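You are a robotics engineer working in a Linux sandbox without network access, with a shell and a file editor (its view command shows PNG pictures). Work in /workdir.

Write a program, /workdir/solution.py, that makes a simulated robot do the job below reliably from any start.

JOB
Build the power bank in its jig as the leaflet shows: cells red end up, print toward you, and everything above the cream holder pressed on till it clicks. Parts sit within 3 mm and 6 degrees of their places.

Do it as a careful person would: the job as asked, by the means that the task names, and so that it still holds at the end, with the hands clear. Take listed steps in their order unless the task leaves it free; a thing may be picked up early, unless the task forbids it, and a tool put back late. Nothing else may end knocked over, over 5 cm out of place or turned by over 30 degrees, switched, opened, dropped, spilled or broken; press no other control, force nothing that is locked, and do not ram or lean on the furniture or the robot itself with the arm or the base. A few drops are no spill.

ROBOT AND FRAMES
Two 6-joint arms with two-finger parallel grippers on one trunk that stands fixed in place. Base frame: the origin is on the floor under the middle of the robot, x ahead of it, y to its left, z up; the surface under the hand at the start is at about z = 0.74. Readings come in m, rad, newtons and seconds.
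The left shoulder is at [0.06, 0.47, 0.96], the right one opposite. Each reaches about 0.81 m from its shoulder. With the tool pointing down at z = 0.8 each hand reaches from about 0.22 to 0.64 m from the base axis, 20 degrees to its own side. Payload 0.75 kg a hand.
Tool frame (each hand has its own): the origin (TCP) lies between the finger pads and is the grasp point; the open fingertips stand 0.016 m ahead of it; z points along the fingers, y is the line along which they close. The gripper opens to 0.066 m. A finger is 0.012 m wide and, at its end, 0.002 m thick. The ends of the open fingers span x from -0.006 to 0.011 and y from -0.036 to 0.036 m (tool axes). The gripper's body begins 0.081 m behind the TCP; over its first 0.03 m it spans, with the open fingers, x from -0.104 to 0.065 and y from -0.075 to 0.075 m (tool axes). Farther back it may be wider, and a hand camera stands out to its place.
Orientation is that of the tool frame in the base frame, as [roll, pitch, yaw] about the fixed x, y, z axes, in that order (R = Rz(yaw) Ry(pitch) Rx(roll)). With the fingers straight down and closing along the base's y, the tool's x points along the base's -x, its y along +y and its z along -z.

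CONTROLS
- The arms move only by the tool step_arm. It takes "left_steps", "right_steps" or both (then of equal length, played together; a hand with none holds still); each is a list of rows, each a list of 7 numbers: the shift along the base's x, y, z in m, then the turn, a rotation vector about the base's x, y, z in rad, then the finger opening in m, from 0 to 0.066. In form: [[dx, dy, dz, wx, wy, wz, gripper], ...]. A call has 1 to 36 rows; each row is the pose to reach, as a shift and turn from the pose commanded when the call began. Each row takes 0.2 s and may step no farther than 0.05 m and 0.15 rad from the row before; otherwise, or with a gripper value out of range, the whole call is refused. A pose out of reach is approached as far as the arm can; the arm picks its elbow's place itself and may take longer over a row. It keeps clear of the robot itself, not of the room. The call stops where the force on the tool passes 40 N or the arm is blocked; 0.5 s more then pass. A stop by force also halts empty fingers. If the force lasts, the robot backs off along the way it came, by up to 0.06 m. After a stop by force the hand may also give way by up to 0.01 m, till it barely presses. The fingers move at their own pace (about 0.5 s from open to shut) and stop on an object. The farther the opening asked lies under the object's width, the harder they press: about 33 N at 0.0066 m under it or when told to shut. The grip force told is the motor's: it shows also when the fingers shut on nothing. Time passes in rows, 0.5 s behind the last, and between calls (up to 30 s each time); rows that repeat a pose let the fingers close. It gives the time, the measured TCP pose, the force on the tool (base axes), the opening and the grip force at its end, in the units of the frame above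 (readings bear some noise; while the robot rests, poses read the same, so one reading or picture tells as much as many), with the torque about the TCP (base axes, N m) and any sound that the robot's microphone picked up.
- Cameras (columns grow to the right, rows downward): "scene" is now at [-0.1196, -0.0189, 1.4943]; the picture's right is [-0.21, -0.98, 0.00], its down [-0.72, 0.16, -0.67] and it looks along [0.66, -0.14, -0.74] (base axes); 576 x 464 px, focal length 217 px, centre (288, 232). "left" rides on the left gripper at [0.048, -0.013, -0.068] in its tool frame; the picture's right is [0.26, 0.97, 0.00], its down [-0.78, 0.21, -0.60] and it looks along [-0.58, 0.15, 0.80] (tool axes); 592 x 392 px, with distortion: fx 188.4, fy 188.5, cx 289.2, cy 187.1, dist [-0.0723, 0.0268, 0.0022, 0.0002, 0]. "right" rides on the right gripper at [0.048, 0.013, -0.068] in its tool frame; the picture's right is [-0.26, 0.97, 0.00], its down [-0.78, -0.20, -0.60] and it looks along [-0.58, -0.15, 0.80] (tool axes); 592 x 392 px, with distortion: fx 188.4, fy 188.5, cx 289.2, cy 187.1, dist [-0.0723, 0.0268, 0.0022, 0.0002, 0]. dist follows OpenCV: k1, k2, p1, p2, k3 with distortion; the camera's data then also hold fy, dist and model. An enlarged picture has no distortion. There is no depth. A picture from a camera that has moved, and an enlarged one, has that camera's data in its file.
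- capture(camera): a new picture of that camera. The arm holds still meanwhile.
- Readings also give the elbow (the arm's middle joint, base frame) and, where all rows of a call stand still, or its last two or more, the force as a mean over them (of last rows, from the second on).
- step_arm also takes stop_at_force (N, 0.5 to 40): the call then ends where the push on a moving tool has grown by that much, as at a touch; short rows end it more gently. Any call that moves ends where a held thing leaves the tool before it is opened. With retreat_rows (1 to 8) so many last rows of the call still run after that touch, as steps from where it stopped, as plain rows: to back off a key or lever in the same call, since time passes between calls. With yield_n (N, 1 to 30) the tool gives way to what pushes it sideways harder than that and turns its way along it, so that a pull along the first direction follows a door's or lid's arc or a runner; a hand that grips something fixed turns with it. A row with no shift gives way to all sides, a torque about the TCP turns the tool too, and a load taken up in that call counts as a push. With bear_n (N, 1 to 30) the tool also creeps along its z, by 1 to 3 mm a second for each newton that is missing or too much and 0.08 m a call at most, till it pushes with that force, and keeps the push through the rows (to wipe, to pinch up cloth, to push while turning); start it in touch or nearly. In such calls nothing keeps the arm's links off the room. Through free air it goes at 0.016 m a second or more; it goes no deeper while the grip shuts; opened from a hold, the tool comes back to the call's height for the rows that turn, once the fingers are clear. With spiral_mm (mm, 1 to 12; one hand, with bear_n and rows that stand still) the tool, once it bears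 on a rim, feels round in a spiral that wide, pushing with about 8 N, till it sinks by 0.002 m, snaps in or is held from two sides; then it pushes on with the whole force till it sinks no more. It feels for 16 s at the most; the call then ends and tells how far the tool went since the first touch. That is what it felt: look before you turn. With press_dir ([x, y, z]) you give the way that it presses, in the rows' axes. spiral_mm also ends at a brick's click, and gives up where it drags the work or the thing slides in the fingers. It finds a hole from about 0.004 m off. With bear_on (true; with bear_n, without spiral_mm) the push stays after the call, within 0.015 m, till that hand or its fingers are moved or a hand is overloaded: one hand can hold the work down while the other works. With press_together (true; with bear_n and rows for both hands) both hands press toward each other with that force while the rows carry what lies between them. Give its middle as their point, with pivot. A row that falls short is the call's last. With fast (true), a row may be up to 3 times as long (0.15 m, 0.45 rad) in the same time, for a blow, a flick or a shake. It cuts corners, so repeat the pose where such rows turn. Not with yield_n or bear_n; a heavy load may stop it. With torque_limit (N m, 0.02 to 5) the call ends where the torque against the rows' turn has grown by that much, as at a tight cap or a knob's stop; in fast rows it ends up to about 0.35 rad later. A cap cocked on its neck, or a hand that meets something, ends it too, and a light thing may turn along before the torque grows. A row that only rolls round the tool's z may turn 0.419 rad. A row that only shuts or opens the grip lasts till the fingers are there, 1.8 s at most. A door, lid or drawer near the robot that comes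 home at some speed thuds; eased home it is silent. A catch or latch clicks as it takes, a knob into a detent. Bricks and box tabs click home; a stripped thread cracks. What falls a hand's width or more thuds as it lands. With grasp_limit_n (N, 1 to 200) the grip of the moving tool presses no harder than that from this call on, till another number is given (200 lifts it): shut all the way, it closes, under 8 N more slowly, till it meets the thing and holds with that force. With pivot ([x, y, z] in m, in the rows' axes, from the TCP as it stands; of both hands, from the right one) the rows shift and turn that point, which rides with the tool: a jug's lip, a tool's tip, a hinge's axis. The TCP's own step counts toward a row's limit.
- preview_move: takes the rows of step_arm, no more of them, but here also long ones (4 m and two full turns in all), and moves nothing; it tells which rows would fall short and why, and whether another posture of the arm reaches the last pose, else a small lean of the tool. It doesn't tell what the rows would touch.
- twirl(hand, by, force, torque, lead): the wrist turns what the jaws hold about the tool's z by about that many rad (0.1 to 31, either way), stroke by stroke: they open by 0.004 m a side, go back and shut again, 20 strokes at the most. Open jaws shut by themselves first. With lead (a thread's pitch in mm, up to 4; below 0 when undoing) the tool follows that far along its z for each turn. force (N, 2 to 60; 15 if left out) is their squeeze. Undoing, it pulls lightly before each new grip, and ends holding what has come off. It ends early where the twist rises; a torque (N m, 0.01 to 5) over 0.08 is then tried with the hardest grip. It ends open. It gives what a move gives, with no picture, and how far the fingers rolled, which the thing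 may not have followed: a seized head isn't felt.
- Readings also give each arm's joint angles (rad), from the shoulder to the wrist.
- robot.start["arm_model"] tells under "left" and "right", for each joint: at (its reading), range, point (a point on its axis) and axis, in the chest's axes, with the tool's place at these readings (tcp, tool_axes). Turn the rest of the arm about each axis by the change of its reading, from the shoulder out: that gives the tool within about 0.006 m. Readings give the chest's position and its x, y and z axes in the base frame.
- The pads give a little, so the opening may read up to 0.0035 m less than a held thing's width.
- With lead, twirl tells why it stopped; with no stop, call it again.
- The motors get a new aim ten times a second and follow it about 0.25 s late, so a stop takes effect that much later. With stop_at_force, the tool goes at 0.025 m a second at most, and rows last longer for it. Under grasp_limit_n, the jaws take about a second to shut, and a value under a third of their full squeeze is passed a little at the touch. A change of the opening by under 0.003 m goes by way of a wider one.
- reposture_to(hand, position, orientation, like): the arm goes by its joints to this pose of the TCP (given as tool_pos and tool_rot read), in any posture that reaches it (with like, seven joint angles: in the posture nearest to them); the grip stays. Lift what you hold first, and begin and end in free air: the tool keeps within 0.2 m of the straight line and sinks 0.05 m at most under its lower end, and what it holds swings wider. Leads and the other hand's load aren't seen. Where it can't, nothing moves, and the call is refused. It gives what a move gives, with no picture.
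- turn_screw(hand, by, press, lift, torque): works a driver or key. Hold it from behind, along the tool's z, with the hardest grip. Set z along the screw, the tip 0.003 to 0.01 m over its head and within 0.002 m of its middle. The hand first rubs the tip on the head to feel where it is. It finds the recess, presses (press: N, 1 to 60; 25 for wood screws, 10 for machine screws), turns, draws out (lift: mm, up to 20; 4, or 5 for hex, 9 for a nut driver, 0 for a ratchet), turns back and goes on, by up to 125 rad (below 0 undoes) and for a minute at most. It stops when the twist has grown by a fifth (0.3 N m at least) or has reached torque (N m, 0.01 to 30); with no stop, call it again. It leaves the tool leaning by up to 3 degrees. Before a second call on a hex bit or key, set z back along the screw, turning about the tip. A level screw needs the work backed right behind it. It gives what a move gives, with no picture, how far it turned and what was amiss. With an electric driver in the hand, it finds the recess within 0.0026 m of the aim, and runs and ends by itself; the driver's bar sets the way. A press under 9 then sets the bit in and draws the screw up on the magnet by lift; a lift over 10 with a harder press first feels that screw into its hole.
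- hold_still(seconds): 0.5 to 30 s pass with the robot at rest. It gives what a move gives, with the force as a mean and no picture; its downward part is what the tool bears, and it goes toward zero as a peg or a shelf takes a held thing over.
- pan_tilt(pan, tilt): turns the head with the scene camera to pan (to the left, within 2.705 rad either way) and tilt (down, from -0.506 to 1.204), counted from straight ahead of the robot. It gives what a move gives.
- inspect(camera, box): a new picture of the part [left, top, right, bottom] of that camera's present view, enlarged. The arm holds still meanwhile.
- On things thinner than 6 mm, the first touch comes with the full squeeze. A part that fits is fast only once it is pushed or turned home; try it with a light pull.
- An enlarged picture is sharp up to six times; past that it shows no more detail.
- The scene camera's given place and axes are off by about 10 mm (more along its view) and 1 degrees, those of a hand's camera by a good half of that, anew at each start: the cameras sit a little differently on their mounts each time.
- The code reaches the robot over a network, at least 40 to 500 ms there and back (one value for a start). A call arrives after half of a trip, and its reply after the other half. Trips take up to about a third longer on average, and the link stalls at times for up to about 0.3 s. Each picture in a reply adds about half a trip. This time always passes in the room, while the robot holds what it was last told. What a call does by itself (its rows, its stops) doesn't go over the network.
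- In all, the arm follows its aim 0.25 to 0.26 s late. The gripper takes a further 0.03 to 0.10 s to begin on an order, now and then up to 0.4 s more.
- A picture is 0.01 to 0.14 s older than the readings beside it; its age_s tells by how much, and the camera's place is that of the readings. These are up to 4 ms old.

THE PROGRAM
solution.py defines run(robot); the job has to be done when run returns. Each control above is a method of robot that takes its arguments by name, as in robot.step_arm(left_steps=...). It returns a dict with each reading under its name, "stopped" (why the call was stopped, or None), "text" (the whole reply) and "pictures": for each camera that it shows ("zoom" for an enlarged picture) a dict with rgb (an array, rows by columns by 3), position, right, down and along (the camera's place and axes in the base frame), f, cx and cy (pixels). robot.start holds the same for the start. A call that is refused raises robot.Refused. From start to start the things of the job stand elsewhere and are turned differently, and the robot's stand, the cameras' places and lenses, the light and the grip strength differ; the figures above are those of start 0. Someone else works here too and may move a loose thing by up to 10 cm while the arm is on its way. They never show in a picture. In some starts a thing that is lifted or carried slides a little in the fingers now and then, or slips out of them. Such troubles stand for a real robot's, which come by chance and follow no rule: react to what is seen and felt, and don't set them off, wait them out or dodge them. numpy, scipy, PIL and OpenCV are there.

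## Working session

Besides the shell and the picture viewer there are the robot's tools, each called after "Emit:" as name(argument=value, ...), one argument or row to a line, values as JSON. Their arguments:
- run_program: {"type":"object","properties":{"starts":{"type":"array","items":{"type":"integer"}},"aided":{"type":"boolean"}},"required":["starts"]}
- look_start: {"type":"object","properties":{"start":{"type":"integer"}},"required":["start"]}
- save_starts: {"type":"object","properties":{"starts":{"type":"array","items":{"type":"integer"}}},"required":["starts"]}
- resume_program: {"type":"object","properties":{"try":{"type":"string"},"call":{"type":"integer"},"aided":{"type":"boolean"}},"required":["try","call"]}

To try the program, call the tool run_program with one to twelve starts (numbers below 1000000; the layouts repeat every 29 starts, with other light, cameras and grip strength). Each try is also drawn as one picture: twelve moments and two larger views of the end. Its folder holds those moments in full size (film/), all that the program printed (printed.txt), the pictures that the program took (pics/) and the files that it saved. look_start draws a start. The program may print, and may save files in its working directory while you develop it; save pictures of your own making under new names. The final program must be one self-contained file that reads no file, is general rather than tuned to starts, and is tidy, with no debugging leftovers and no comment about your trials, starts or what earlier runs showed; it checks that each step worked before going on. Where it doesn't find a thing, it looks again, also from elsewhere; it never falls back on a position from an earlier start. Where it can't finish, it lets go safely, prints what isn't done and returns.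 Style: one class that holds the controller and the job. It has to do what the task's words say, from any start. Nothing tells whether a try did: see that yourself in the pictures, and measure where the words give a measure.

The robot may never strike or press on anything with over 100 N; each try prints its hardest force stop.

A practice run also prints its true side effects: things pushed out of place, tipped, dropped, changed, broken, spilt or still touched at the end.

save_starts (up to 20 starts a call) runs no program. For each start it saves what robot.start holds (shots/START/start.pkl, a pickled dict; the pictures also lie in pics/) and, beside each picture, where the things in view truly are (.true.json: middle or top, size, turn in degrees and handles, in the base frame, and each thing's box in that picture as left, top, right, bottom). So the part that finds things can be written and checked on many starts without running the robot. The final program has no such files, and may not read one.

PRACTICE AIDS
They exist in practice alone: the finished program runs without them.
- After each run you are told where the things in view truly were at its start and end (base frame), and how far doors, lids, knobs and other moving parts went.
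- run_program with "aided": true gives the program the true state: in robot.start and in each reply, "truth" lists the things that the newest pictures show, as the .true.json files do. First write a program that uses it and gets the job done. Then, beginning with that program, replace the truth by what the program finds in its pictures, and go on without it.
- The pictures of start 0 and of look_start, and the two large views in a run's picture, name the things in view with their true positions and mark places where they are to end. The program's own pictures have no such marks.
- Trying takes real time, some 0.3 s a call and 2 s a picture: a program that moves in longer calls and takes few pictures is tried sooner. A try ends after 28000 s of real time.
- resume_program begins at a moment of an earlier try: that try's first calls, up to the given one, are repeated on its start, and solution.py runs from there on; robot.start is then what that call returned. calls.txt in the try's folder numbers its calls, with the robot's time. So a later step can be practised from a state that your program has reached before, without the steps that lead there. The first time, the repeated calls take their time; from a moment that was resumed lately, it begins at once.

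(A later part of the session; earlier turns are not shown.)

```bash
cd /workdir/src; cat a_pose.py b_shapes.py; cat build.py
```

```text
"""Builds the power bank in its jig."""
from types import SimpleNamespace as Record

import cv2
import numpy as np
from scipy.optimize import least_squares
from scipy.spatial import ConvexHull
from scipy.spatial.transform import Rotation

MM = 1e-3
DEG = np.pi / 180
EYE = np.eye(4)
X, Y, Z = np.eye(3)


# ---------------------------------------------------------------- poses
# Poses are 4 x 4 matrices; most helpers also take stacks of them.

def unit(v):
    v = np.asarray(v, float)
    return v / np.maximum(np.linalg.norm(v, axis=-1, keepdims=True), 1e-12)


def turn(rotvec):
    rotvec = np.asarray(rotvec, float)
    return Rotation.from_rotvec(rotvec.reshape(-1, 3)).as_matrix().reshape(rotvec.shape + (3,))


def pose(rot=np.eye(3), at=(0, 0, 0)):
    rot, at = np.asarray(rot), np.asarray(at, float)
    m = np.zeros(np.broadcast_shapes(rot.shape[:-2], at.shape[:-1]) + (4, 4))
    m[..., :3, :3], m[..., :3, 3], m[..., 3, 3] = rot, at, 1
    return m


def inverse(m):
    back = np.swapaxes(m[..., :3, :3], -1, -2)
    return pose(back, -(back @ m[..., :3, 3:])[..., 0])


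def carry(m, points):
    """Points given in the frame of pose m, in the frame that m is given in."""
    at = m[..., None, :3, 3] if np.ndim(points) > 1 else m[..., :3, 3]
    return np.asarray(points) @ np.swapaxes(m[..., :3, :3], -1, -2) + at


def shifted(m, by):
    return pose(m[..., :3, :3], m[..., :3, 3] + by)


def nudged(m, step):
    """Pose m after a shift step[:3] and a turn step[3:] about its own origin."""
    return pose(turn(step[..., 3:]) @ m[..., :3, :3], m[..., :3, 3] + step[..., :3])


def offset(a, b):
    """The step with which nudged() takes pose a to pose b."""
    rot = b[..., :3, :3] @ np.swapaxes(a[..., :3, :3], -1, -2)
    rotvec = Rotation.from_matrix(rot.reshape(-1, 3, 3)).as_rotvec().reshape(rot.shape[:-1])
    return np.concatenate([b[..., :3, 3] - a[..., :3, 3], rotvec], axis=-1)


def box_corners(middle, half):
    return np.asarray(middle) + np.asarray(half) * (2 * np.mgrid[:2, :2, :2].reshape(3, -1).T - 1)


def spread(shift, angle):
    """The covariance of a pose from the standard deviations of its place and its turn."""
    return np.diag(np.square(np.r_[np.broadcast_to(shift, 3), np.broadcast_to(angle, 3)]))


def about(cover, m, centre):
    """A covariance of shifts and turns about a centre, as one about the origin of pose m."""
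    lever = np.eye(6)
    lever[:3, 3:] = np.cross(np.eye(3), m[:3, 3] - centre).T
    return lever @ cover @ lever.T


def turned(cover, rot):
    """A covariance given in the axes rot, in the axes that rot is given in."""
    both = np.kron(np.eye(2), rot)
    return both @ cover @ both.T
# ---------------------------------------------------------------- shapes
# A shape is put together from pieces, given in millimetres. Its edge samples hold a point, a
# tangent, the normals of the two faces that meet there and the radius by which the edge is rounded.
# Its solids are convex hulls, each of one colour but for some patches.

FACES = 12
# A paint's tint (log red / green, log blue / green) at its palest and its fullest, the tint's scatter,
# the least and the greatest log brightness, and how often it turns up unexpectedly.
PAINT = dict(mat=(-0.17, 0.09, -0.38, 0.24, 0.03, 4.15, 4.9, 0.03), table=(0.07, -0.19, 0.10, -0.27, 0.025, 4.45, 5.15, 0.03),
             grey=(0, -0.01, -0.05, 0.02, 0.025, 3.7, 4.7, 0.03), black=(0.02, -0.06, -0.04, 0.02, 0.025, 2.9, 4.5, 1),
             slate=(-0.10, 0.05, -0.26, 0.17, 0.03, 3.0, 4.4, 1), silver=(0.02, -0.06, -0.05, 0.03, 0.04, 4.0, 5.6, 0.3),
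             white=(0.02, -0.06, -0.05, 0.03, 0.025, 4.7, 5.7, 1), cream=(0.02, -0.11, 0.04, -0.17, 0.02, 4.85, 5.5, 1),
             teal=(-0.22, -0.08, -0.78, -0.09, 0.045, 3.7, 5.0, 1), red=(0.3, -0.07, 1.1, -0.16, 0.055, 3.7, 5.0, 1),
             green=(-0.11, -0.1, -0.85, -0.47, 0.045, 3.5, 5.1, 1), orange=(0.35, -0.35, 0.75, -1.1, 0.07, 3.6, 5.1, 1),
             gold=(0.1, -0.4, 0.2, -0.9, 0.06, 4.0, 5.5, 0.3), azure=(-0.45, 0.3, -0.8, 0.5, 0.05, 4.4, 5.2, 0.3))
COLOURS = tuple(PAINT)
PAINTS, RARITY = np.float32(list(PAINT.values()))[:, :-1], np.float32(list(PAINT.values()))[:, -1]
WONT = np.float32([2, 1.2] + [5] * (len(COLOURS) - 2))
MAT_COLOUR = np.float32([66, 90, 105])
MAY_LOOK = dict(silver=("white", "black", "grey", "cream"), white=("cream", "silver"), cream=("white",), black=("grey",), grey=("black", "silver"), slate=("black",))
BRIGHT = [name not in ("mat", "table", "grey", "black", "slate", "silver") for name in COLOURS]
KINSHIP = np.float32([[a == b or b in MAY_LOOK.get(a, ()) for a in COLOURS] for b in COLOURS])


def count(length, step):
    return max(2, int(round(length / step)))


def samples(points, tangent, n1, n2, radius=0.0, side=0.0):
    rows = np.zeros((len(points), 14))
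    rows[:, 0:3], rows[:, 3:6], rows[:, 6:9], rows[:, 9:12] = np.asarray(points) * MM, tangent, n1, n2
    rows[:, 12], rows[:, 13] = radius * MM, side
    return rows


def line(a, b, n1, n2, radius=0.0, side=0.0):
    a, b = np.array(a, float), np.array(b, float)
    length = np.linalg.norm(b - a)
    n = count(length, max(1.5, 0.35 * length ** 0.6))
    along = (np.arange(n)[:, None] + 0.5) / n
    return samples(a + along * (b - a), unit(b - a), n1, n2, radius, side)


def ring(x, y, z, radius, axial, radial, rounding=0.0):
    n = count(2 * np.pi * radius, 1.2 + 0.15 * radius)
    angle = 2 * np.pi * (np.arange(n) + 0.5) / n
    out = np.c_[np.cos(angle), np.sin(angle), np.zeros(n)]
    return samples([x, y, z] + radius * out, np.cross(Z, out), axial * Z, radial * out if radial else axial * Z, rounding)


def solid(corners, colour, rounding=0.0):
    corners = np.array(corners, float) * MM
    planes = np.unique(ConvexHull(corners).equations.round(7), axis=0)
    planes = np.vstack([planes] + [planes[:1]] * (FACES - len(planes)))
    return Record(corners=corners, planes=planes, colour=colour, inset=(0.1 + 0.35 * rounding) * MM)


def around(middle, width):
    return middle - width / 2, middle + width / 2


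def both_sides(near, far):
    return (near, far), (-far, -near)


def spans_of(*spans):
    """Spans as pairs of ends; a single number is a width about 0."""
    return np.array([around(0, s) if np.isscalar(s) else s for s in spans], float)


def patch(x, y, z, colour, round_one=False):
    """A stretch of the surface that has another colour, or none because it is a hole."""
    return [Record(spans=spans_of(x, y, z) * MM, colour=colour, order=2 if round_one else np.inf)]


def box(x, y, z, colour, rounding=0.0):
    spans, edges = spans_of(x, y, z), []
    for axis in range(3):
        i, j = (axis + 1) % 3, (axis + 2) % 3
        for si in (-1, 1):
            for sj in (-1, 1):
                ends = np.zeros((2, 3))
                ends[:, axis] = spans[axis] + [rounding, -rounding]
                ends[:, i] = spans[i, max(si, 0)] - si * rounding
                ends[:, j] = spans[j, max(sj, 0)] - sj * rounding
                edges.append(line(*ends, si * np.eye(3)[i], sj * np.eye(3)[j], rounding))
    corners = [(a, b, c) for a in spans[0] for b in spans[1] for c in spans[2]]
    return edges + [solid(corners, colour, rounding)]


def rod(x, y, z, diameter, colour, rounding=0.0, ends=(-1, 1)):
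    """An upright cylinder; ends tells which of its rims make an edge."""
    r = diameter / 2
    low, high = z[0] + rounding, z[1] - rounding
    parts = [line((x, y, low), (x, y, high), 0, 0, r, side) for side in (-1, 1)]
    parts += [ring(x, y, high if end > 0 else low, r - rounding, end, 1, rounding) for end in ends]
    angle = np.arange(10) * np.pi / 5
    return parts + [solid([(x + r * np.cos(a), y + r * np.sin(a), h) for a in angle for h in z], colour, rounding)]


def bore(x, y, z, diameter, facing=1):
    return [ring(x, y, z, diameter / 2, facing, -1)] + patch(around(x, diameter), around(y, diameter), around(z, 0.6), None, True)


def disc(z, diameter, colour):
    """A round patch of colour on a top face."""
    return [ring(0, 0, z, diameter / 2, 1, 0)] + patch(diameter, diameter, around(z, 0.6), colour, True)


def window(x, y, z, width, depth, facing=1, colour=None):
    """A square opening, or a patch of colour, in a level face."""
    w, d = width / 2, depth / 2
    return ([line((x - w, y + s * d, z), (x + w, y + s * d, z), facing * Z, -s * Y) for s in (-1, 1)]
            + [line((x + s * w, y - d, z), (x + s * w, y + d, z), facing * Z, -s * X) for s in (-1, 1)]
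            + patch(around(x, width), around(y, depth), around(z, 0.8), colour))


def shape(*pieces):
    items = [item for piece in pieces for item in piece]
    solids, patches = ([item for item in items if hasattr(item, key)] for key in ("planes", "spans"))
    edges = [item for item in items if isinstance(item, np.ndarray)]
    planes = np.array([s.planes for s in solids])
    inner = planes.copy()
    inner[..., 3] += np.array([[s.inset] for s in solids])
    corners = np.array([np.resize(s.corners, (2 * FACES, 3)) for s in solids])
    low, high = corners.min((0, 1)), corners.max((0, 1))
    return Record(edges=np.vstack([np.zeros((0, 14))] + edges), solids=solids, patches=patches, planes=planes, inner=inner,
                  corners=corners, middle=(low + high) / 2, size=high - low)


def surface(body, n):
    """About n points spread over a shape's surface, with their normals and colours and the area that each stands for."""
    hulls = [ConvexHull(s.corners) for s in body.solids]
    triangles = np.vstack([hull.points[hull.simplices] for hull in hulls])
    normals = np.vstack([hull.equations[:, :3] for hull in hulls])
    colours = np.array([s.colour for s, hull in zip(body.solids, hulls) for _ in hull.simplices], object)
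    areas = np.cumsum(np.linalg.norm(np.cross(*np.moveaxis(triangles[:, 1:] - triangles[:, :1], 1, 0)), axis=1) / 2)
    which = np.searchsorted(areas, (np.arange(n) + 0.5) / n * areas[-1])
    shares = np.outer(np.arange(n), [0.7548776662, 0.5698402910]) % 1
    shares = np.where(shares.sum(1, keepdims=True) > 1, 1 - shares, shares)
    points = (np.c_[1 - shares.sum(1), shares][:, None] @ triangles[which])[:, 0]
    normals, colours = normals[which], colours[which]
    for each in body.patches:
        where = np.abs(points - each.spans.mean(1)) / np.ptp(each.spans, axis=1) * 2
        colours[(np.linalg.norm(where[:, :2], each.order, axis=1) < 1) & (where[:, 2] < 1)] = each.colour
    keep = (distances(points + 0.2 * MM * normals, placed((body, EYE))) > 0) & colours.astype(bool)
    return Record(points=points[keep], normals=normals[keep], colours=np.array([COLOURS.index(c) for c in colours[keep]]), area=areas[-1] / n)


def joined(*bodies):
    """One shape out of some (shape, pose) pairs."""
    edges, solids = [], []
    for body, m in bodies:
        rows = body.edges.copy()
        rows[:, :12] = (rows[:, :12].reshape(-1, 3) @ m[:3, :3].T).reshape(-1, 12)
        rows[:, :3] += m[:3, 3]
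        edges.append(rows)
        solids += [Record(corners=carry(m, s.corners), planes=planes, colour=s.colour, inset=s.inset)
                   for s, planes in zip(body.solids, placed((body, m)).planes)]
    return shape(edges, solids)


def placed(*bodies):
    """The solids of some (shape, pose) pairs, with the boxes that bound them."""
    planes, corners = [np.zeros((0, FACES, 4))], [np.zeros((0, 2 * FACES, 3))]
    for body, m in bodies:
        normals = body.planes[..., :3] @ m[:3, :3].T
        planes.append(np.dstack([normals, body.planes[..., 3] - normals @ m[:3, 3]]))
        corners.append(carry(m, body.corners))
    corners = np.vstack(corners)
    return Record(planes=np.vstack(planes), low=corners.min(1), high=corners.max(1))


def distances(points, solids, cap=25 * MM):
    """How far each point is at least from the solids (negative inside), up to cap."""
    flat = points.reshape(-1, 3).astype(np.float32)
    out = np.full(len(flat), cap, np.float32)
    order = np.flatnonzero(flat[:, 2] < solids.high[:, 2].max(initial=-1) + cap)
    order = order[np.argsort(flat[order, 0])]
    x, y, z = columns = np.ascontiguousarray(flat[order].T)
    for planes, low, high in zip(solids.planes.astype(np.float32), solids.low - cap, solids.high + cap):
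        span = slice(*np.searchsorted(x, np.float32([low[0], high[0]])))
        near = span.start + np.flatnonzero((y[span] > low[1]) & (y[span] < high[1]) & (z[span] > low[2]) & (z[span] < high[2]))
        if len(near):
            depth = (planes[:, :3] @ columns[:, near] + planes[:, 3:]).max(0)
            out[order[near]] = np.minimum(out[order[near]], depth)
    return out.reshape(points.shape[:-1])


def hidden(points, eye, planes):
    """Which points have one of these convex solids between them and the eye."""
    if not len(planes) or not len(points):
        return np.zeros(len(points), bool)
    flat = planes.reshape(-1, 4).astype(np.float32)
    near = (flat[:, :3] @ points.T.astype(np.float32) + flat[:, 3:]).reshape(len(planes), FACES, -1)
    far = (flat[:, :3] @ eye.astype(np.float32) + flat[:, 3]).reshape(len(planes), FACES, 1)
    with np.errstate(divide="ignore", invalid="ignore"):
        cut = near / (near - far)
    enter = np.where(near > 0, np.where(far > 0, 2, cut), 0).max(1)
    leave = np.where((near <= 0) & (far > 0), cut, 1).min(1)
    return (enter < leave).any(0)
import sys,glob
def source(extra=()):
    out=''
    for f in sorted(glob.glob('/workdir/src/[a-z]_*.py'))+list(extra):
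        t=open(f).read().rstrip('\n')+'\n'
        out+=('' if not out else '\n' if t.startswith('    ') else '\n\n')+t
    return out
if __name__=='__main__':
    open('/workdir/solution.py','w').write(source(sys.argv[1:]))
```

```bash
cd /workdir/src; cat c_vision.py c_zcolour.py
```

```text
# ---------------------------------------------------------------- pictures

def picture(data):
    """A reply's picture without distortion, with its camera's pose as told and its edge strengths."""
    rgb = np.ascontiguousarray(data["rgb"], np.uint8)
    f, cx, cy = data["f"], data["cx"], data["cy"]
    if "dist" in data:
        lens = np.array([[f, 0, cx], [0, data.get("fy", f), cy], [0, 0, 1]])
        rgb = cv2.undistort(rgb, lens, np.array(data["dist"]), None, np.array([[f, 0, cx], [0, f, cy], [0, 0, 1]]))
    axes = Rotation.from_matrix(np.column_stack([data["right"], data["down"], data["along"]])).as_matrix()
    smooth = cv2.GaussianBlur(rgb.astype(np.float32), (0, 0), 0.8)
    gx, gy = cv2.Scharr(smooth, -1, 1, 0) / 32, cv2.Scharr(smooth, -1, 0, 1) / 32
    level = cv2.GaussianBlur(smooth.mean(2), (0, 0), 5)
    tensor = np.dstack([(gx * gx).mean(2), (gx * gy).mean(2), (gy * gy).mean(2), level])
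    grain = float(np.sqrt(np.median(tensor[::3, ::3, 0] + tensor[::3, ::3, 2])))
    return Record(rgb=rgb, smooth=smooth, tensor=tensor, grain=grain, f=f, centre=np.array([cx, cy]),
                  size=np.array(rgb.shape[1::-1]), pose=pose(axes, data["position"]), cover=np.zeros((6, 6)),
                  blockers=np.zeros((0, FACES, 4)), maps={}, gain=np.ones(3, np.float32), expected=np.zeros(rgb.shape[:2], np.uint16))


def project(pic, points):
    local = (np.asarray(points) - pic.pose[:3, 3]) @ pic.pose[:3, :3]
    depth = np.maximum(local[..., 2], 1e-3)
    return pic.centre + pic.f * local[..., :2] / depth[..., None], depth


def in_view(pic, pixels, border=2):
    return ((pixels > border) & (pixels < pic.size - 1 - border)).all(-1)


def ray_to_level(pic, pixels, z):
    ways = np.insert((np.asarray(pixels) - pic.centre) / pic.f, 2, 1, axis=-1) @ pic.pose[:3, :3].T
    return pic.pose[:3, 3] + ways * ((z - pic.pose[2, 3]) / np.minimum(ways[..., 2], -1e-3))[..., None]


def lookup(image, pixels):
    pixels = pixels.astype(np.float32)
    grid = pixels.reshape(len(pixels), -1, 2)
    values = cv2.remap(image, grid[..., 0], grid[..., 1], cv2.INTER_LINEAR, borderMode=cv2.BORDER_REPLICATE)
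    return values.reshape(pixels.shape[:-1] + image.shape[2:])


def edge_points(body, eye):
    """Where a shape's edge samples appear from an eye in its own frame, and which of them face it."""
    e = body.edges
    core, tangent, n1, n2, radius, side = e[:, :3], e[:, 3:6], e[:, 6:9], e[:, 9:12], e[:, 12:13], e[:, 13]
    sight = unit(eye - core)
    a, b = (n1 * sight).sum(1), (n2 * sight).sum(1)
    across = np.cross(tangent, sight)
    sine = np.linalg.norm(across, axis=1)
    across = unit(across)
    across *= np.where(side != 0, side, np.sign((across * (n1 + n2)).sum(1)))[:, None]
    rim = (side != 0) | (a * b < 0)
    out = np.where(rim[:, None], across, unit(n1 + n2))
    shown = ((side != 0) | (np.maximum(a, b) > 0.08)) & (sine > 0.2)
    return core + radius * out, out, shown, rim


def outline(body, m, pic):
    """The edge samples of a shape at pose m that the picture shows."""
    eye = carry(inverse(m), pic.pose[:3, 3])
    local, out, shown, rim = edge_points(body, eye)
    points = carry(m, local)
    pixels, depth = project(pic, points)
    index = np.flatnonzero(shown & in_view(pic, pixels) & (depth > 0.015))
    index = index[~hidden(local[index] + 0.1 * MM * out[index], eye, body.inner)]
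    index = index[~hidden(points[index], pic.pose[:3, 3], pic.blockers)]
    along = unit(project(pic, carry(m, local[index] + MM * body.edges[index, 3:6]))[0] - pixels[index])
    return Record(index=index, local=local[index], points=points[index], pixels=pixels[index], depth=depth[index],
                  normals=np.c_[-along[:, 1], along[:, 0]], rim=rim[index])


def edge_strength(pic, tensor, nx, ny):
    """The gradient along a direction, and how surely (0 to 1) that is an edge."""
    xx, xy, yy, level = np.moveaxis(tensor, -1, 0)
    along = np.maximum(nx * nx * xx + 2 * nx * ny * xy + ny * ny * yy, 0)
    clean = np.sqrt(np.maximum(along - 2.5 * np.maximum(xx + yy - along, 0), 0))
    excess = np.maximum(clean - 1.2 * pic.grain, 0)
    return np.sqrt(along), excess / (excess + 0.8 + 0.02 * level)


def edge_candidates(pic, seen, reach):
    """For each sample, the offsets along its normal at which the picture has an edge, and their weights."""
    steps = np.arange(-reach - 1, reach + 2)
    normal = seen.normals[:, None]
    spots = seen.pixels[:, None] + steps[:, None] * normal
    aside = 1.3 * normal[..., ::-1] * [1, -1]
    tensor = sum(lookup(pic.tensor, spots + s * aside) for s in (-1, 0, 1)) / 3
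    slope, sure = edge_strength(pic, tensor, normal[..., 0], normal[..., 1])
    before, middle, after = slope[:, :-2], slope[:, 1:-1], slope[:, 2:]
    peak = (middle >= before) & (middle > after) & in_view(pic, spots[:, 1:-1])
    fine = np.clip(0.5 * (after - before) / np.maximum(2 * middle - before - after, 1e-6), -0.5, 0.5)
    return steps[1:-1] + fine, np.where(peak, sure[:, 1:-1], 0)


def nearest_edges(offsets, weights, expected, width):
    score = weights ** 2 / (1 + ((offsets - expected[:, None]) / width) ** 2)
    rows, best = np.arange(len(score)), score.argmax(1)
    return offsets[rows, best], weights[rows, best]


def illusion(body, m, pic):
    """The covariance by which a shape may seem to be off: the camera's pose and the shape's size are not exact."""
    sight = np.r_[(carry(m, body.middle) - pic.pose[:3, 3]) * 0.12 * MM / np.median(body.size), 0, 0, 0]
    return about(pic.cover, m, np.zeros(3)) + np.outer(sight, sight)


def fit(body, start, pic, cover, slack=3 * MM, anchor=None):
    """Refines a shape's pose until its edges lie on those of the picture.

    cover is the covariance of the anchor pose (the start, if none is given); slack is how far off
    the start may be. The result holds the pose as it seems, and what follows for the true pose."""
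    anchor = start if anchor is None else anchor
    m, prior = start, np.linalg.inv(cover + illusion(body, anchor, pic))
    for reach in (slack, slack / 2, min(slack / 4, 0.6 * MM)):
        seen = outline(body, m, pic)
        if len(seen.index) < 6:
            return Record(pose=anchor, seems=anchor, match=0.0, cover=cover, seen=0)
        pixels = max(reach * pic.f / np.median(seen.depth), 1.6)
        candidates = edge_candidates(pic, seen, int(min(1.5 * pixels + 2, 45)))
        for narrow in (1.0, 0.7, 0.5, 0.4):
            points = carry(m, seen.local)
            now, depth = project(pic, points)
            moved = ((now - seen.pixels) * seen.normals).sum(1)
            width = max(narrow * pixels, 0.8)
            found, sure = nearest_edges(*candidates, moved, width)
            miss = found - moved
            slant = ((now - pic.centre) / pic.f * seen.normals).sum(1)
            pull = np.c_[seen.normals, -slant] @ pic.pose[:3, :3].T * (pic.f / depth)[:, None]
            rows = np.c_[pull, np.cross(points - m[:3, 3], pull)]
            noise = 0.5 ** 2 + (0.12 * MM * pic.f / depth) ** 2
            weight = sure * np.where(seen.rim, 1, 0.5) / (1 + (miss / width) ** 2) ** 2 / noise / max(1, len(miss) / 60)
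            information = prior + rows.T @ (rows * weight[:, None])
            m = nudged(m, np.linalg.solve(information, prior @ offset(m, anchor) + rows.T @ (weight * miss)))
    share = cover @ prior
    return Record(pose=nudged(anchor, share @ offset(anchor, m)), seems=m, seen=len(miss),
                  match=float(np.mean(np.minimum(2 * sure, 1) * np.exp(-0.125 * miss ** 2 / noise))),
                  cover=cover - share @ cover + share @ np.linalg.inv(information) @ share.T)


def edge_maps(pic, shrink):
    """Edge sureness in eight directions, at 1 / shrink of the picture's size."""
    if not pic.maps:
        angles = np.arange(8, dtype=np.float32) * np.float32(np.pi / 8)
        pic.maps[1] = [edge_strength(pic, pic.tensor, np.cos(a), np.sin(a))[1] for a in angles]
    if shrink not in pic.maps:
        kernel = np.ones((shrink | 1, shrink | 1), np.uint8)
        maps = np.array([cv2.blur(cv2.dilate(m, kernel), kernel.shape)[::shrink, ::shrink] for m in pic.maps[1]])
        pic.maps[shrink] = np.pad(maps, ((0, 0), (1, 1), (1, 1)), constant_values=0.2)
    return pic.maps[shrink]


def search(body, start, pic, cover, tries=1500):
    """Poses, best first, whose edges match the picture; cover is the covariance of the start's error."""
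    seen = outline(body, start, pic)
    if len(seen.index) < 6:
        return [start]
    every = slice(None, None, max(1, len(seen.index) // 110))
    points, normals = seen.points[every], seen.normals[every]
    way = np.round(np.arctan2(normals[:, 1], normals[:, 0]) * 8 / np.pi).astype(int) % 8
    values, vectors = np.linalg.eigh(cover)
    root = vectors * np.sqrt(np.maximum(values, 0))
    random = np.random.default_rng(0)
    arms = ((points - start[:3, 3]) @ pic.pose[:3, :3]).astype(np.float32)
    origin = (start[:3, 3] - pic.pose[:3, 3]) @ pic.pose[:3, :3]

    def pixels_after(draws):
        steps = (draws @ root.T).reshape(-1, 2, 3) @ pic.pose[:3, :3]
        local = turn(steps[:, 1]).astype(np.float32) @ arms.T + (origin + steps[:, 0]).astype(np.float32)[..., None]
        return local[:, :2] / np.maximum(local[:, 2:], 1e-3) * np.float32(pic.f) + pic.centre.astype(np.float32)[:, None]

    blur = np.sqrt(np.median(np.square(pixels_after(np.eye(6)) - seen.pixels[every].T).sum((0, 1))))
    best, scale = np.zeros((1, 6)), 1.2
    for _ in range(4):
        shrink = int(min((2, 3, 5, 8), key=lambda s: abs(s - blur * scale / 4)))
        draws = np.vstack([best, best[random.integers(len(best), size=tries)] + scale * random.normal(size=(tries, 6))])
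        maps = edge_maps(pic, shrink)
        col, row = np.moveaxis((pixels_after(draws) / shrink + 1.5).astype(np.int32), 1, 0)
        score = maps[way, np.clip(row, 0, maps.shape[1] - 1), np.clip(col, 0, maps.shape[2] - 1)].mean(1)
        best = draws[np.argsort(0.003 * np.square(draws).sum(1) - score)[:25]]
        if blur * scale < 4:
            break
        scale, tries = 0.4 * scale, max(tries // 2, 400)
    spots, kept = pixels_after(best), []
    for i in range(len(best)):
        if all(np.abs(spots[i] - spots[k]).mean() > 2.5 for k in kept):
            kept.append(i)
    return [nudged(start, root @ best[i]) for i in kept[:3]]


def locate(body, start, pic, cover, tries=1500):
    """Searches about the start for the shape in the picture and fits it there."""
    slack = 5 * min(np.linalg.norm(carry(start, body.middle) - pic.pose[:3, 3]), 0.3) / pic.f
    guesses = search(body, start, pic, cover + illusion(body, start, pic), tries)
    return max((fit(body, m, pic, cover, slack, start) for m in guesses), key=lambda found: found.match)
# ---------------------------------------------------------------- colours

def likeness(rgb):
    """How likely each paint is to look like these white-balanced colours."""
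    logs = np.log(rgb + 8)[..., None, :]
    tint, light = logs[..., ::2] - logs[..., 1:2], logs.mean(-1)
    pale, full, width, dark, bright = PAINTS[:, :2], PAINTS[:, 2:4], *PAINTS[:, 4:].T
    length = np.linalg.norm(full - pale, axis=1)
    along = np.clip(((tint - pale) * (full - pale)).sum(-1) / length ** 2, 0, 1)
    off = np.square(tint - pale - along[..., None] * (full - pale)).sum(-1) / width ** 2 + np.square((light - np.clip(light, dark, bright)) / 0.1)
    return (1 + off / 8) ** -5 / (2.5 * width * (length + 2.5 * width) * (bright - dark + 0.25))


def expect(pic, body, m, anything=False):
    """Marks the colours that a known shape gives to the picture."""
    extra = {each.colour for each in body.patches} - {None}
    for piece, corners in zip(body.solids, carry(m, body.corners)):
        depth = (corners - pic.pose[:3, 3]) @ pic.pose[:3, 2] - 0.01
        front, behind = corners[depth > 0], corners[depth <= 0]
        if len(front):
            share = depth[depth > 0, None] / (depth[depth > 0, None] - depth[depth <= 0])
            cuts = front[:, None] + share[..., None] * (behind - front[:, None])
            pixels = project(pic, np.vstack([front, cuts.reshape(-1, 3)]))[0]
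            names = COLOURS if anything else {piece.colour} | extra
            names = set(names).union(*[MAY_LOOK.get(name, ()) for name in names])
            hull = cv2.convexHull(pixels.astype(np.int32))
            mask = cv2.polylines(cv2.fillConvexPoly(np.zeros_like(pic.expected), hull, 1), [hull], True, 1, 5)
            pic.expected |= mask * np.uint16(sum(1 << COLOURS.index(name) for name in names))


def evidence(pic, pixels, like=None):
    """For each paint, from 1 where a pixel shows it unexpectedly to below 0 where it shows the bare mat or table."""
    like = likeness(lookup(pic.smooth, pixels) * pic.gain) if like is None else like
    col, row = np.moveaxis(np.clip(pixels.round().astype(int), 0, pic.size - 1), -1, 0)
    known = (pic.expected[row, col][..., None] >> np.arange(len(COLOURS), dtype=np.uint16)) & 1
    share = like * np.where(known, WONT, RARITY)
    share /= share.sum(-1, keepdims=True) + 0.15
    return (np.minimum((share * (1 - known)) @ KINSHIP, 1) - 0.6 * share[..., :2].sum(-1, keepdims=True)) * in_view(pic, pixels, 0)[..., None]


def showing(part, m, pic, blocked=True):
    """The pixels and colours of the part's surface in a picture, and the share of its usual size that each stands for."""
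    skin, eye = part.skin, carry(inverse(m), pic.pose[:3, 3])
    facing = (unit(eye - skin.points) * skin.normals).sum(1)
    index = np.flatnonzero(facing > 0.1)
    index = index[~hidden(skin.points[index] + 0.2 * MM * skin.normals[index], eye, part.shape.inner)]
    if blocked:
        index = index[~hidden(carry(m, skin.points[index]), pic.pose[:3, 3], pic.blockers)]
    return project(pic, carry(m, skin.points[index]))[0], skin.colours[index], facing[index] * 4 / len(skin.points)


def agreement(part, m, pic):
    """How well the picture's colours bear out the part at this pose (about 1 at best), and how much of it is in view."""
    pixels, colours, shares = showing(part, m, pic)
    if not len(shares):
        return 0.0, 0.0
    return float(evidence(pic, pixels)[np.arange(len(shares)), colours] @ shares), float(in_view(pic, pixels) @ shares)


def halo(part, m, pic):
    """The share of the picture just outside the part's outline that shows some bright thing not accounted for."""
    pixels, depth = project(pic, carry(m, part.points))
    hull = cv2.convexHull(pixels.astype(np.float32))[:, 0]
    ends = np.vstack([hull, hull[:1]])
    lengths = np.r_[0, np.cumsum(np.linalg.norm(np.diff(ends, axis=0), axis=1))]
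    rim = np.transpose([np.interp(np.arange(60) / 60 * lengths[-1], lengths, column) for column in ends.T])
    outward = unit((np.roll(rim, -1, 0) - np.roll(rim, 1, 0))[:, ::-1] * [1, -1])
    return float(np.maximum(evidence(pic, rim + outward * (2 + 1.5 * MM * pic.f / depth.mean()))[:, BRIGHT].max(1), 0).mean())


def ground(points):
    """The height of the mat or the table under each point."""
    mat = MAT.corners[0, :, :2]
    return TABLE * ((points[..., :2] < mat.min(0)) | (points[..., :2] > mat.max(0))).any(-1)


def laid(part, attitudes, pic, pixels):
    """The part lying in these attitudes with its middle at these pixels."""
    points = carry(attitudes, part.points) - carry(attitudes, part.middle)[:, None]
    middles = ray_to_level(pic, pixels, TABLE / 2 - points[..., 2].min(1))
    for _ in range(2):
        middles = ray_to_level(pic, pixels, (ground(middles[:, None] + points) - points[..., 2]).max(1))
    return shifted(attitudes, middles - carry(attitudes, part.middle))


def apart(part, a, b):
    """The least angle between two poses of a part, given that it looks alike after its turns."""
    return np.arccos(np.clip((((a @ part.turns)[..., :3, :3] * b[..., None, :3, :3]).sum((-1, -2)).max(-1) - 1) / 2, -1, 1))


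def blob(grid, colour, size, tried):
    """The strongest patch of a colour and size in a picture's grid, away from the places already tried."""
    pic = grid.pic
    sharp = pic.f / np.median(project(pic, grid.spots[::20, ::20])[1])
    shown = np.maximum(evidence(pic, grid.pixels, grid.like)[..., COLOURS.index(colour)], 0) * grid.near
    blur = cv2.GaussianBlur(shown, (0, 0), 0.1 * size * sharp, borderType=cv2.BORDER_CONSTANT)
    for spot in tried:
        blur[np.linalg.norm(grid.spots - spot, axis=2) < 0.5 * size + 0.01] = 0
    at = np.unravel_index(blur.argmax(), blur.shape)
    return blur[at], pic, grid.pixels[at], grid.spots[at]


def guesses(part, pic, pixel, most=6):
    """Poses of the part, all unlike, that fit the colours about a pixel best."""
    poses = laid(part, part.attitudes, pic, pixel)
    step = part.size.max() / 24 * pic.f / project(pic, poses[0, :3, 3])[1]
    fine = np.moveaxis(np.mgrid[-62:62, -62:62][::-1], 0, -1) / 2 + 0.25
    maps = evidence(pic, pixel + step * fine).reshape(62, 2, 62, 2, -1).mean((1, 3))
    shifts = np.mgrid[-10:11, -10:11].reshape(2, -1).T
    scores, best = np.zeros(len(poses)), np.zeros((len(poses), 2))
    for i, m in enumerate(poses):
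        pixels, colours, shares = showing(part, m, pic, False)
        col, row = np.clip(((pixels - pixel) / step + 31).astype(int), 10, 51).T
        table = shares @ maps.take(((row * 62 + col) * len(COLOURS) + colours)[:, None] + shifts @ [1, 62] * len(COLOURS))
        scores[i], best[i] = table.max(), shifts[table.argmax()]
    poses, kept = laid(part, part.attitudes, pic, pixel + step * best), []
    for i in np.argsort(-scores):
        if len(kept) < most and scores[i] > max(0.5 * scores.max(), 0.1) and (apart(part, poses[i], poses[kept]) > 20 * DEG).all():
            kept.append(i)
    return poses[kept]


def judge(part, m, pics, cover):
    """Fits a rough pose to some pictures in turn, and scores it by their edges and colours."""
    scores, weights = [0], [0.02]
    cover = about(cover, m, carry(m, part.middle))
    for pic in pics:
        found = locate(part.shape, m, pic, cover, 500)
        colour, seen = agreement(part, found.seems, pic)
        if seen > 0.15 and found.seen:
            weights.append(min(seen, 0.6) * (1 if pic.name == "scene" else 2))
            scores.append(found.match + colour / max(seen, 0.6) ** 0.5 - halo(part, found.seems, pic))
            if found.match > 0.4:
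                m, cover = found.pose, found.cover + spread(0.3 * MM, 0.01)
    score = np.average(scores, weights=weights) - 0.2 * (part.name == "board" and m[2, 2] < 0)
    return Record(part=part, pose=m, cover=cover, score=score, seen=sum(weights), mishaps=0, seated=False, faced=False)


def identify(part, pics, pixel):
    """The part's best pose at a pixel of the first picture."""
    cover = spread([0.04 * part.size.max() + MM] * 2 + [3 * MM], [0.08, 0.08, 0.1])
    options = [judge(part, m, pics, cover) for m in guesses(part, pics[0], pixel)]
    best = max(options, key=lambda option: option.score, default=Record(score=0.0))
    if best.score and len(part.turns) == 1:
        options.append(judge(part, best.pose @ HALF_TURN, pics, spread(MM, 0.03)))
    return max(options, key=lambda option: option.score, default=best)


def face_colours(pic, m, points, normal):
    """The colours at points of a face of something at pose m, if the picture shows them well."""
    points, eye = carry(m, points), pic.pose[:3, 3]
    pixels = project(pic, points)[0]
    seen = in_view(pic, pixels) & (unit(eye - points) @ m[:3, :3] @ normal > 0.3) & ~hidden(points, eye, pic.blockers)
    return lookup(pic.smooth, pixels[seen]) + 8 if seen.mean() > 0.6 else None


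def faces_right(part, m, pic):
    """Whether the shell's print or the display's stripe is where pose m has it; None if the picture doesn't tell."""
    if part is DISPLAY:
        both = [face_colours(pic, each, STRIPE, Z) for each in (m, m @ HALF_TURN)]
        blues = [np.median(np.log(colours[:, 2] / colours[:, 0])) for colours in both if colours is not None]
        print("   blues", np.round(blues, 2))  #D
        return blues[0] > blues[1] if len(blues) == 2 and np.ptp(blues) > 0.25 else None
    for each in (m, m @ HALF_TURN):
        colours = face_colours(pic, each, PRINT, -Y)
        if colours is not None:
            light = np.log(colours.mean(1))
            contrast = np.percentile(np.abs(light[3:] - light[:-3]), 85)
            print("   contrast %.3f" % contrast)  #D
            return (contrast > 0.1) == (each is m)
    return None
```

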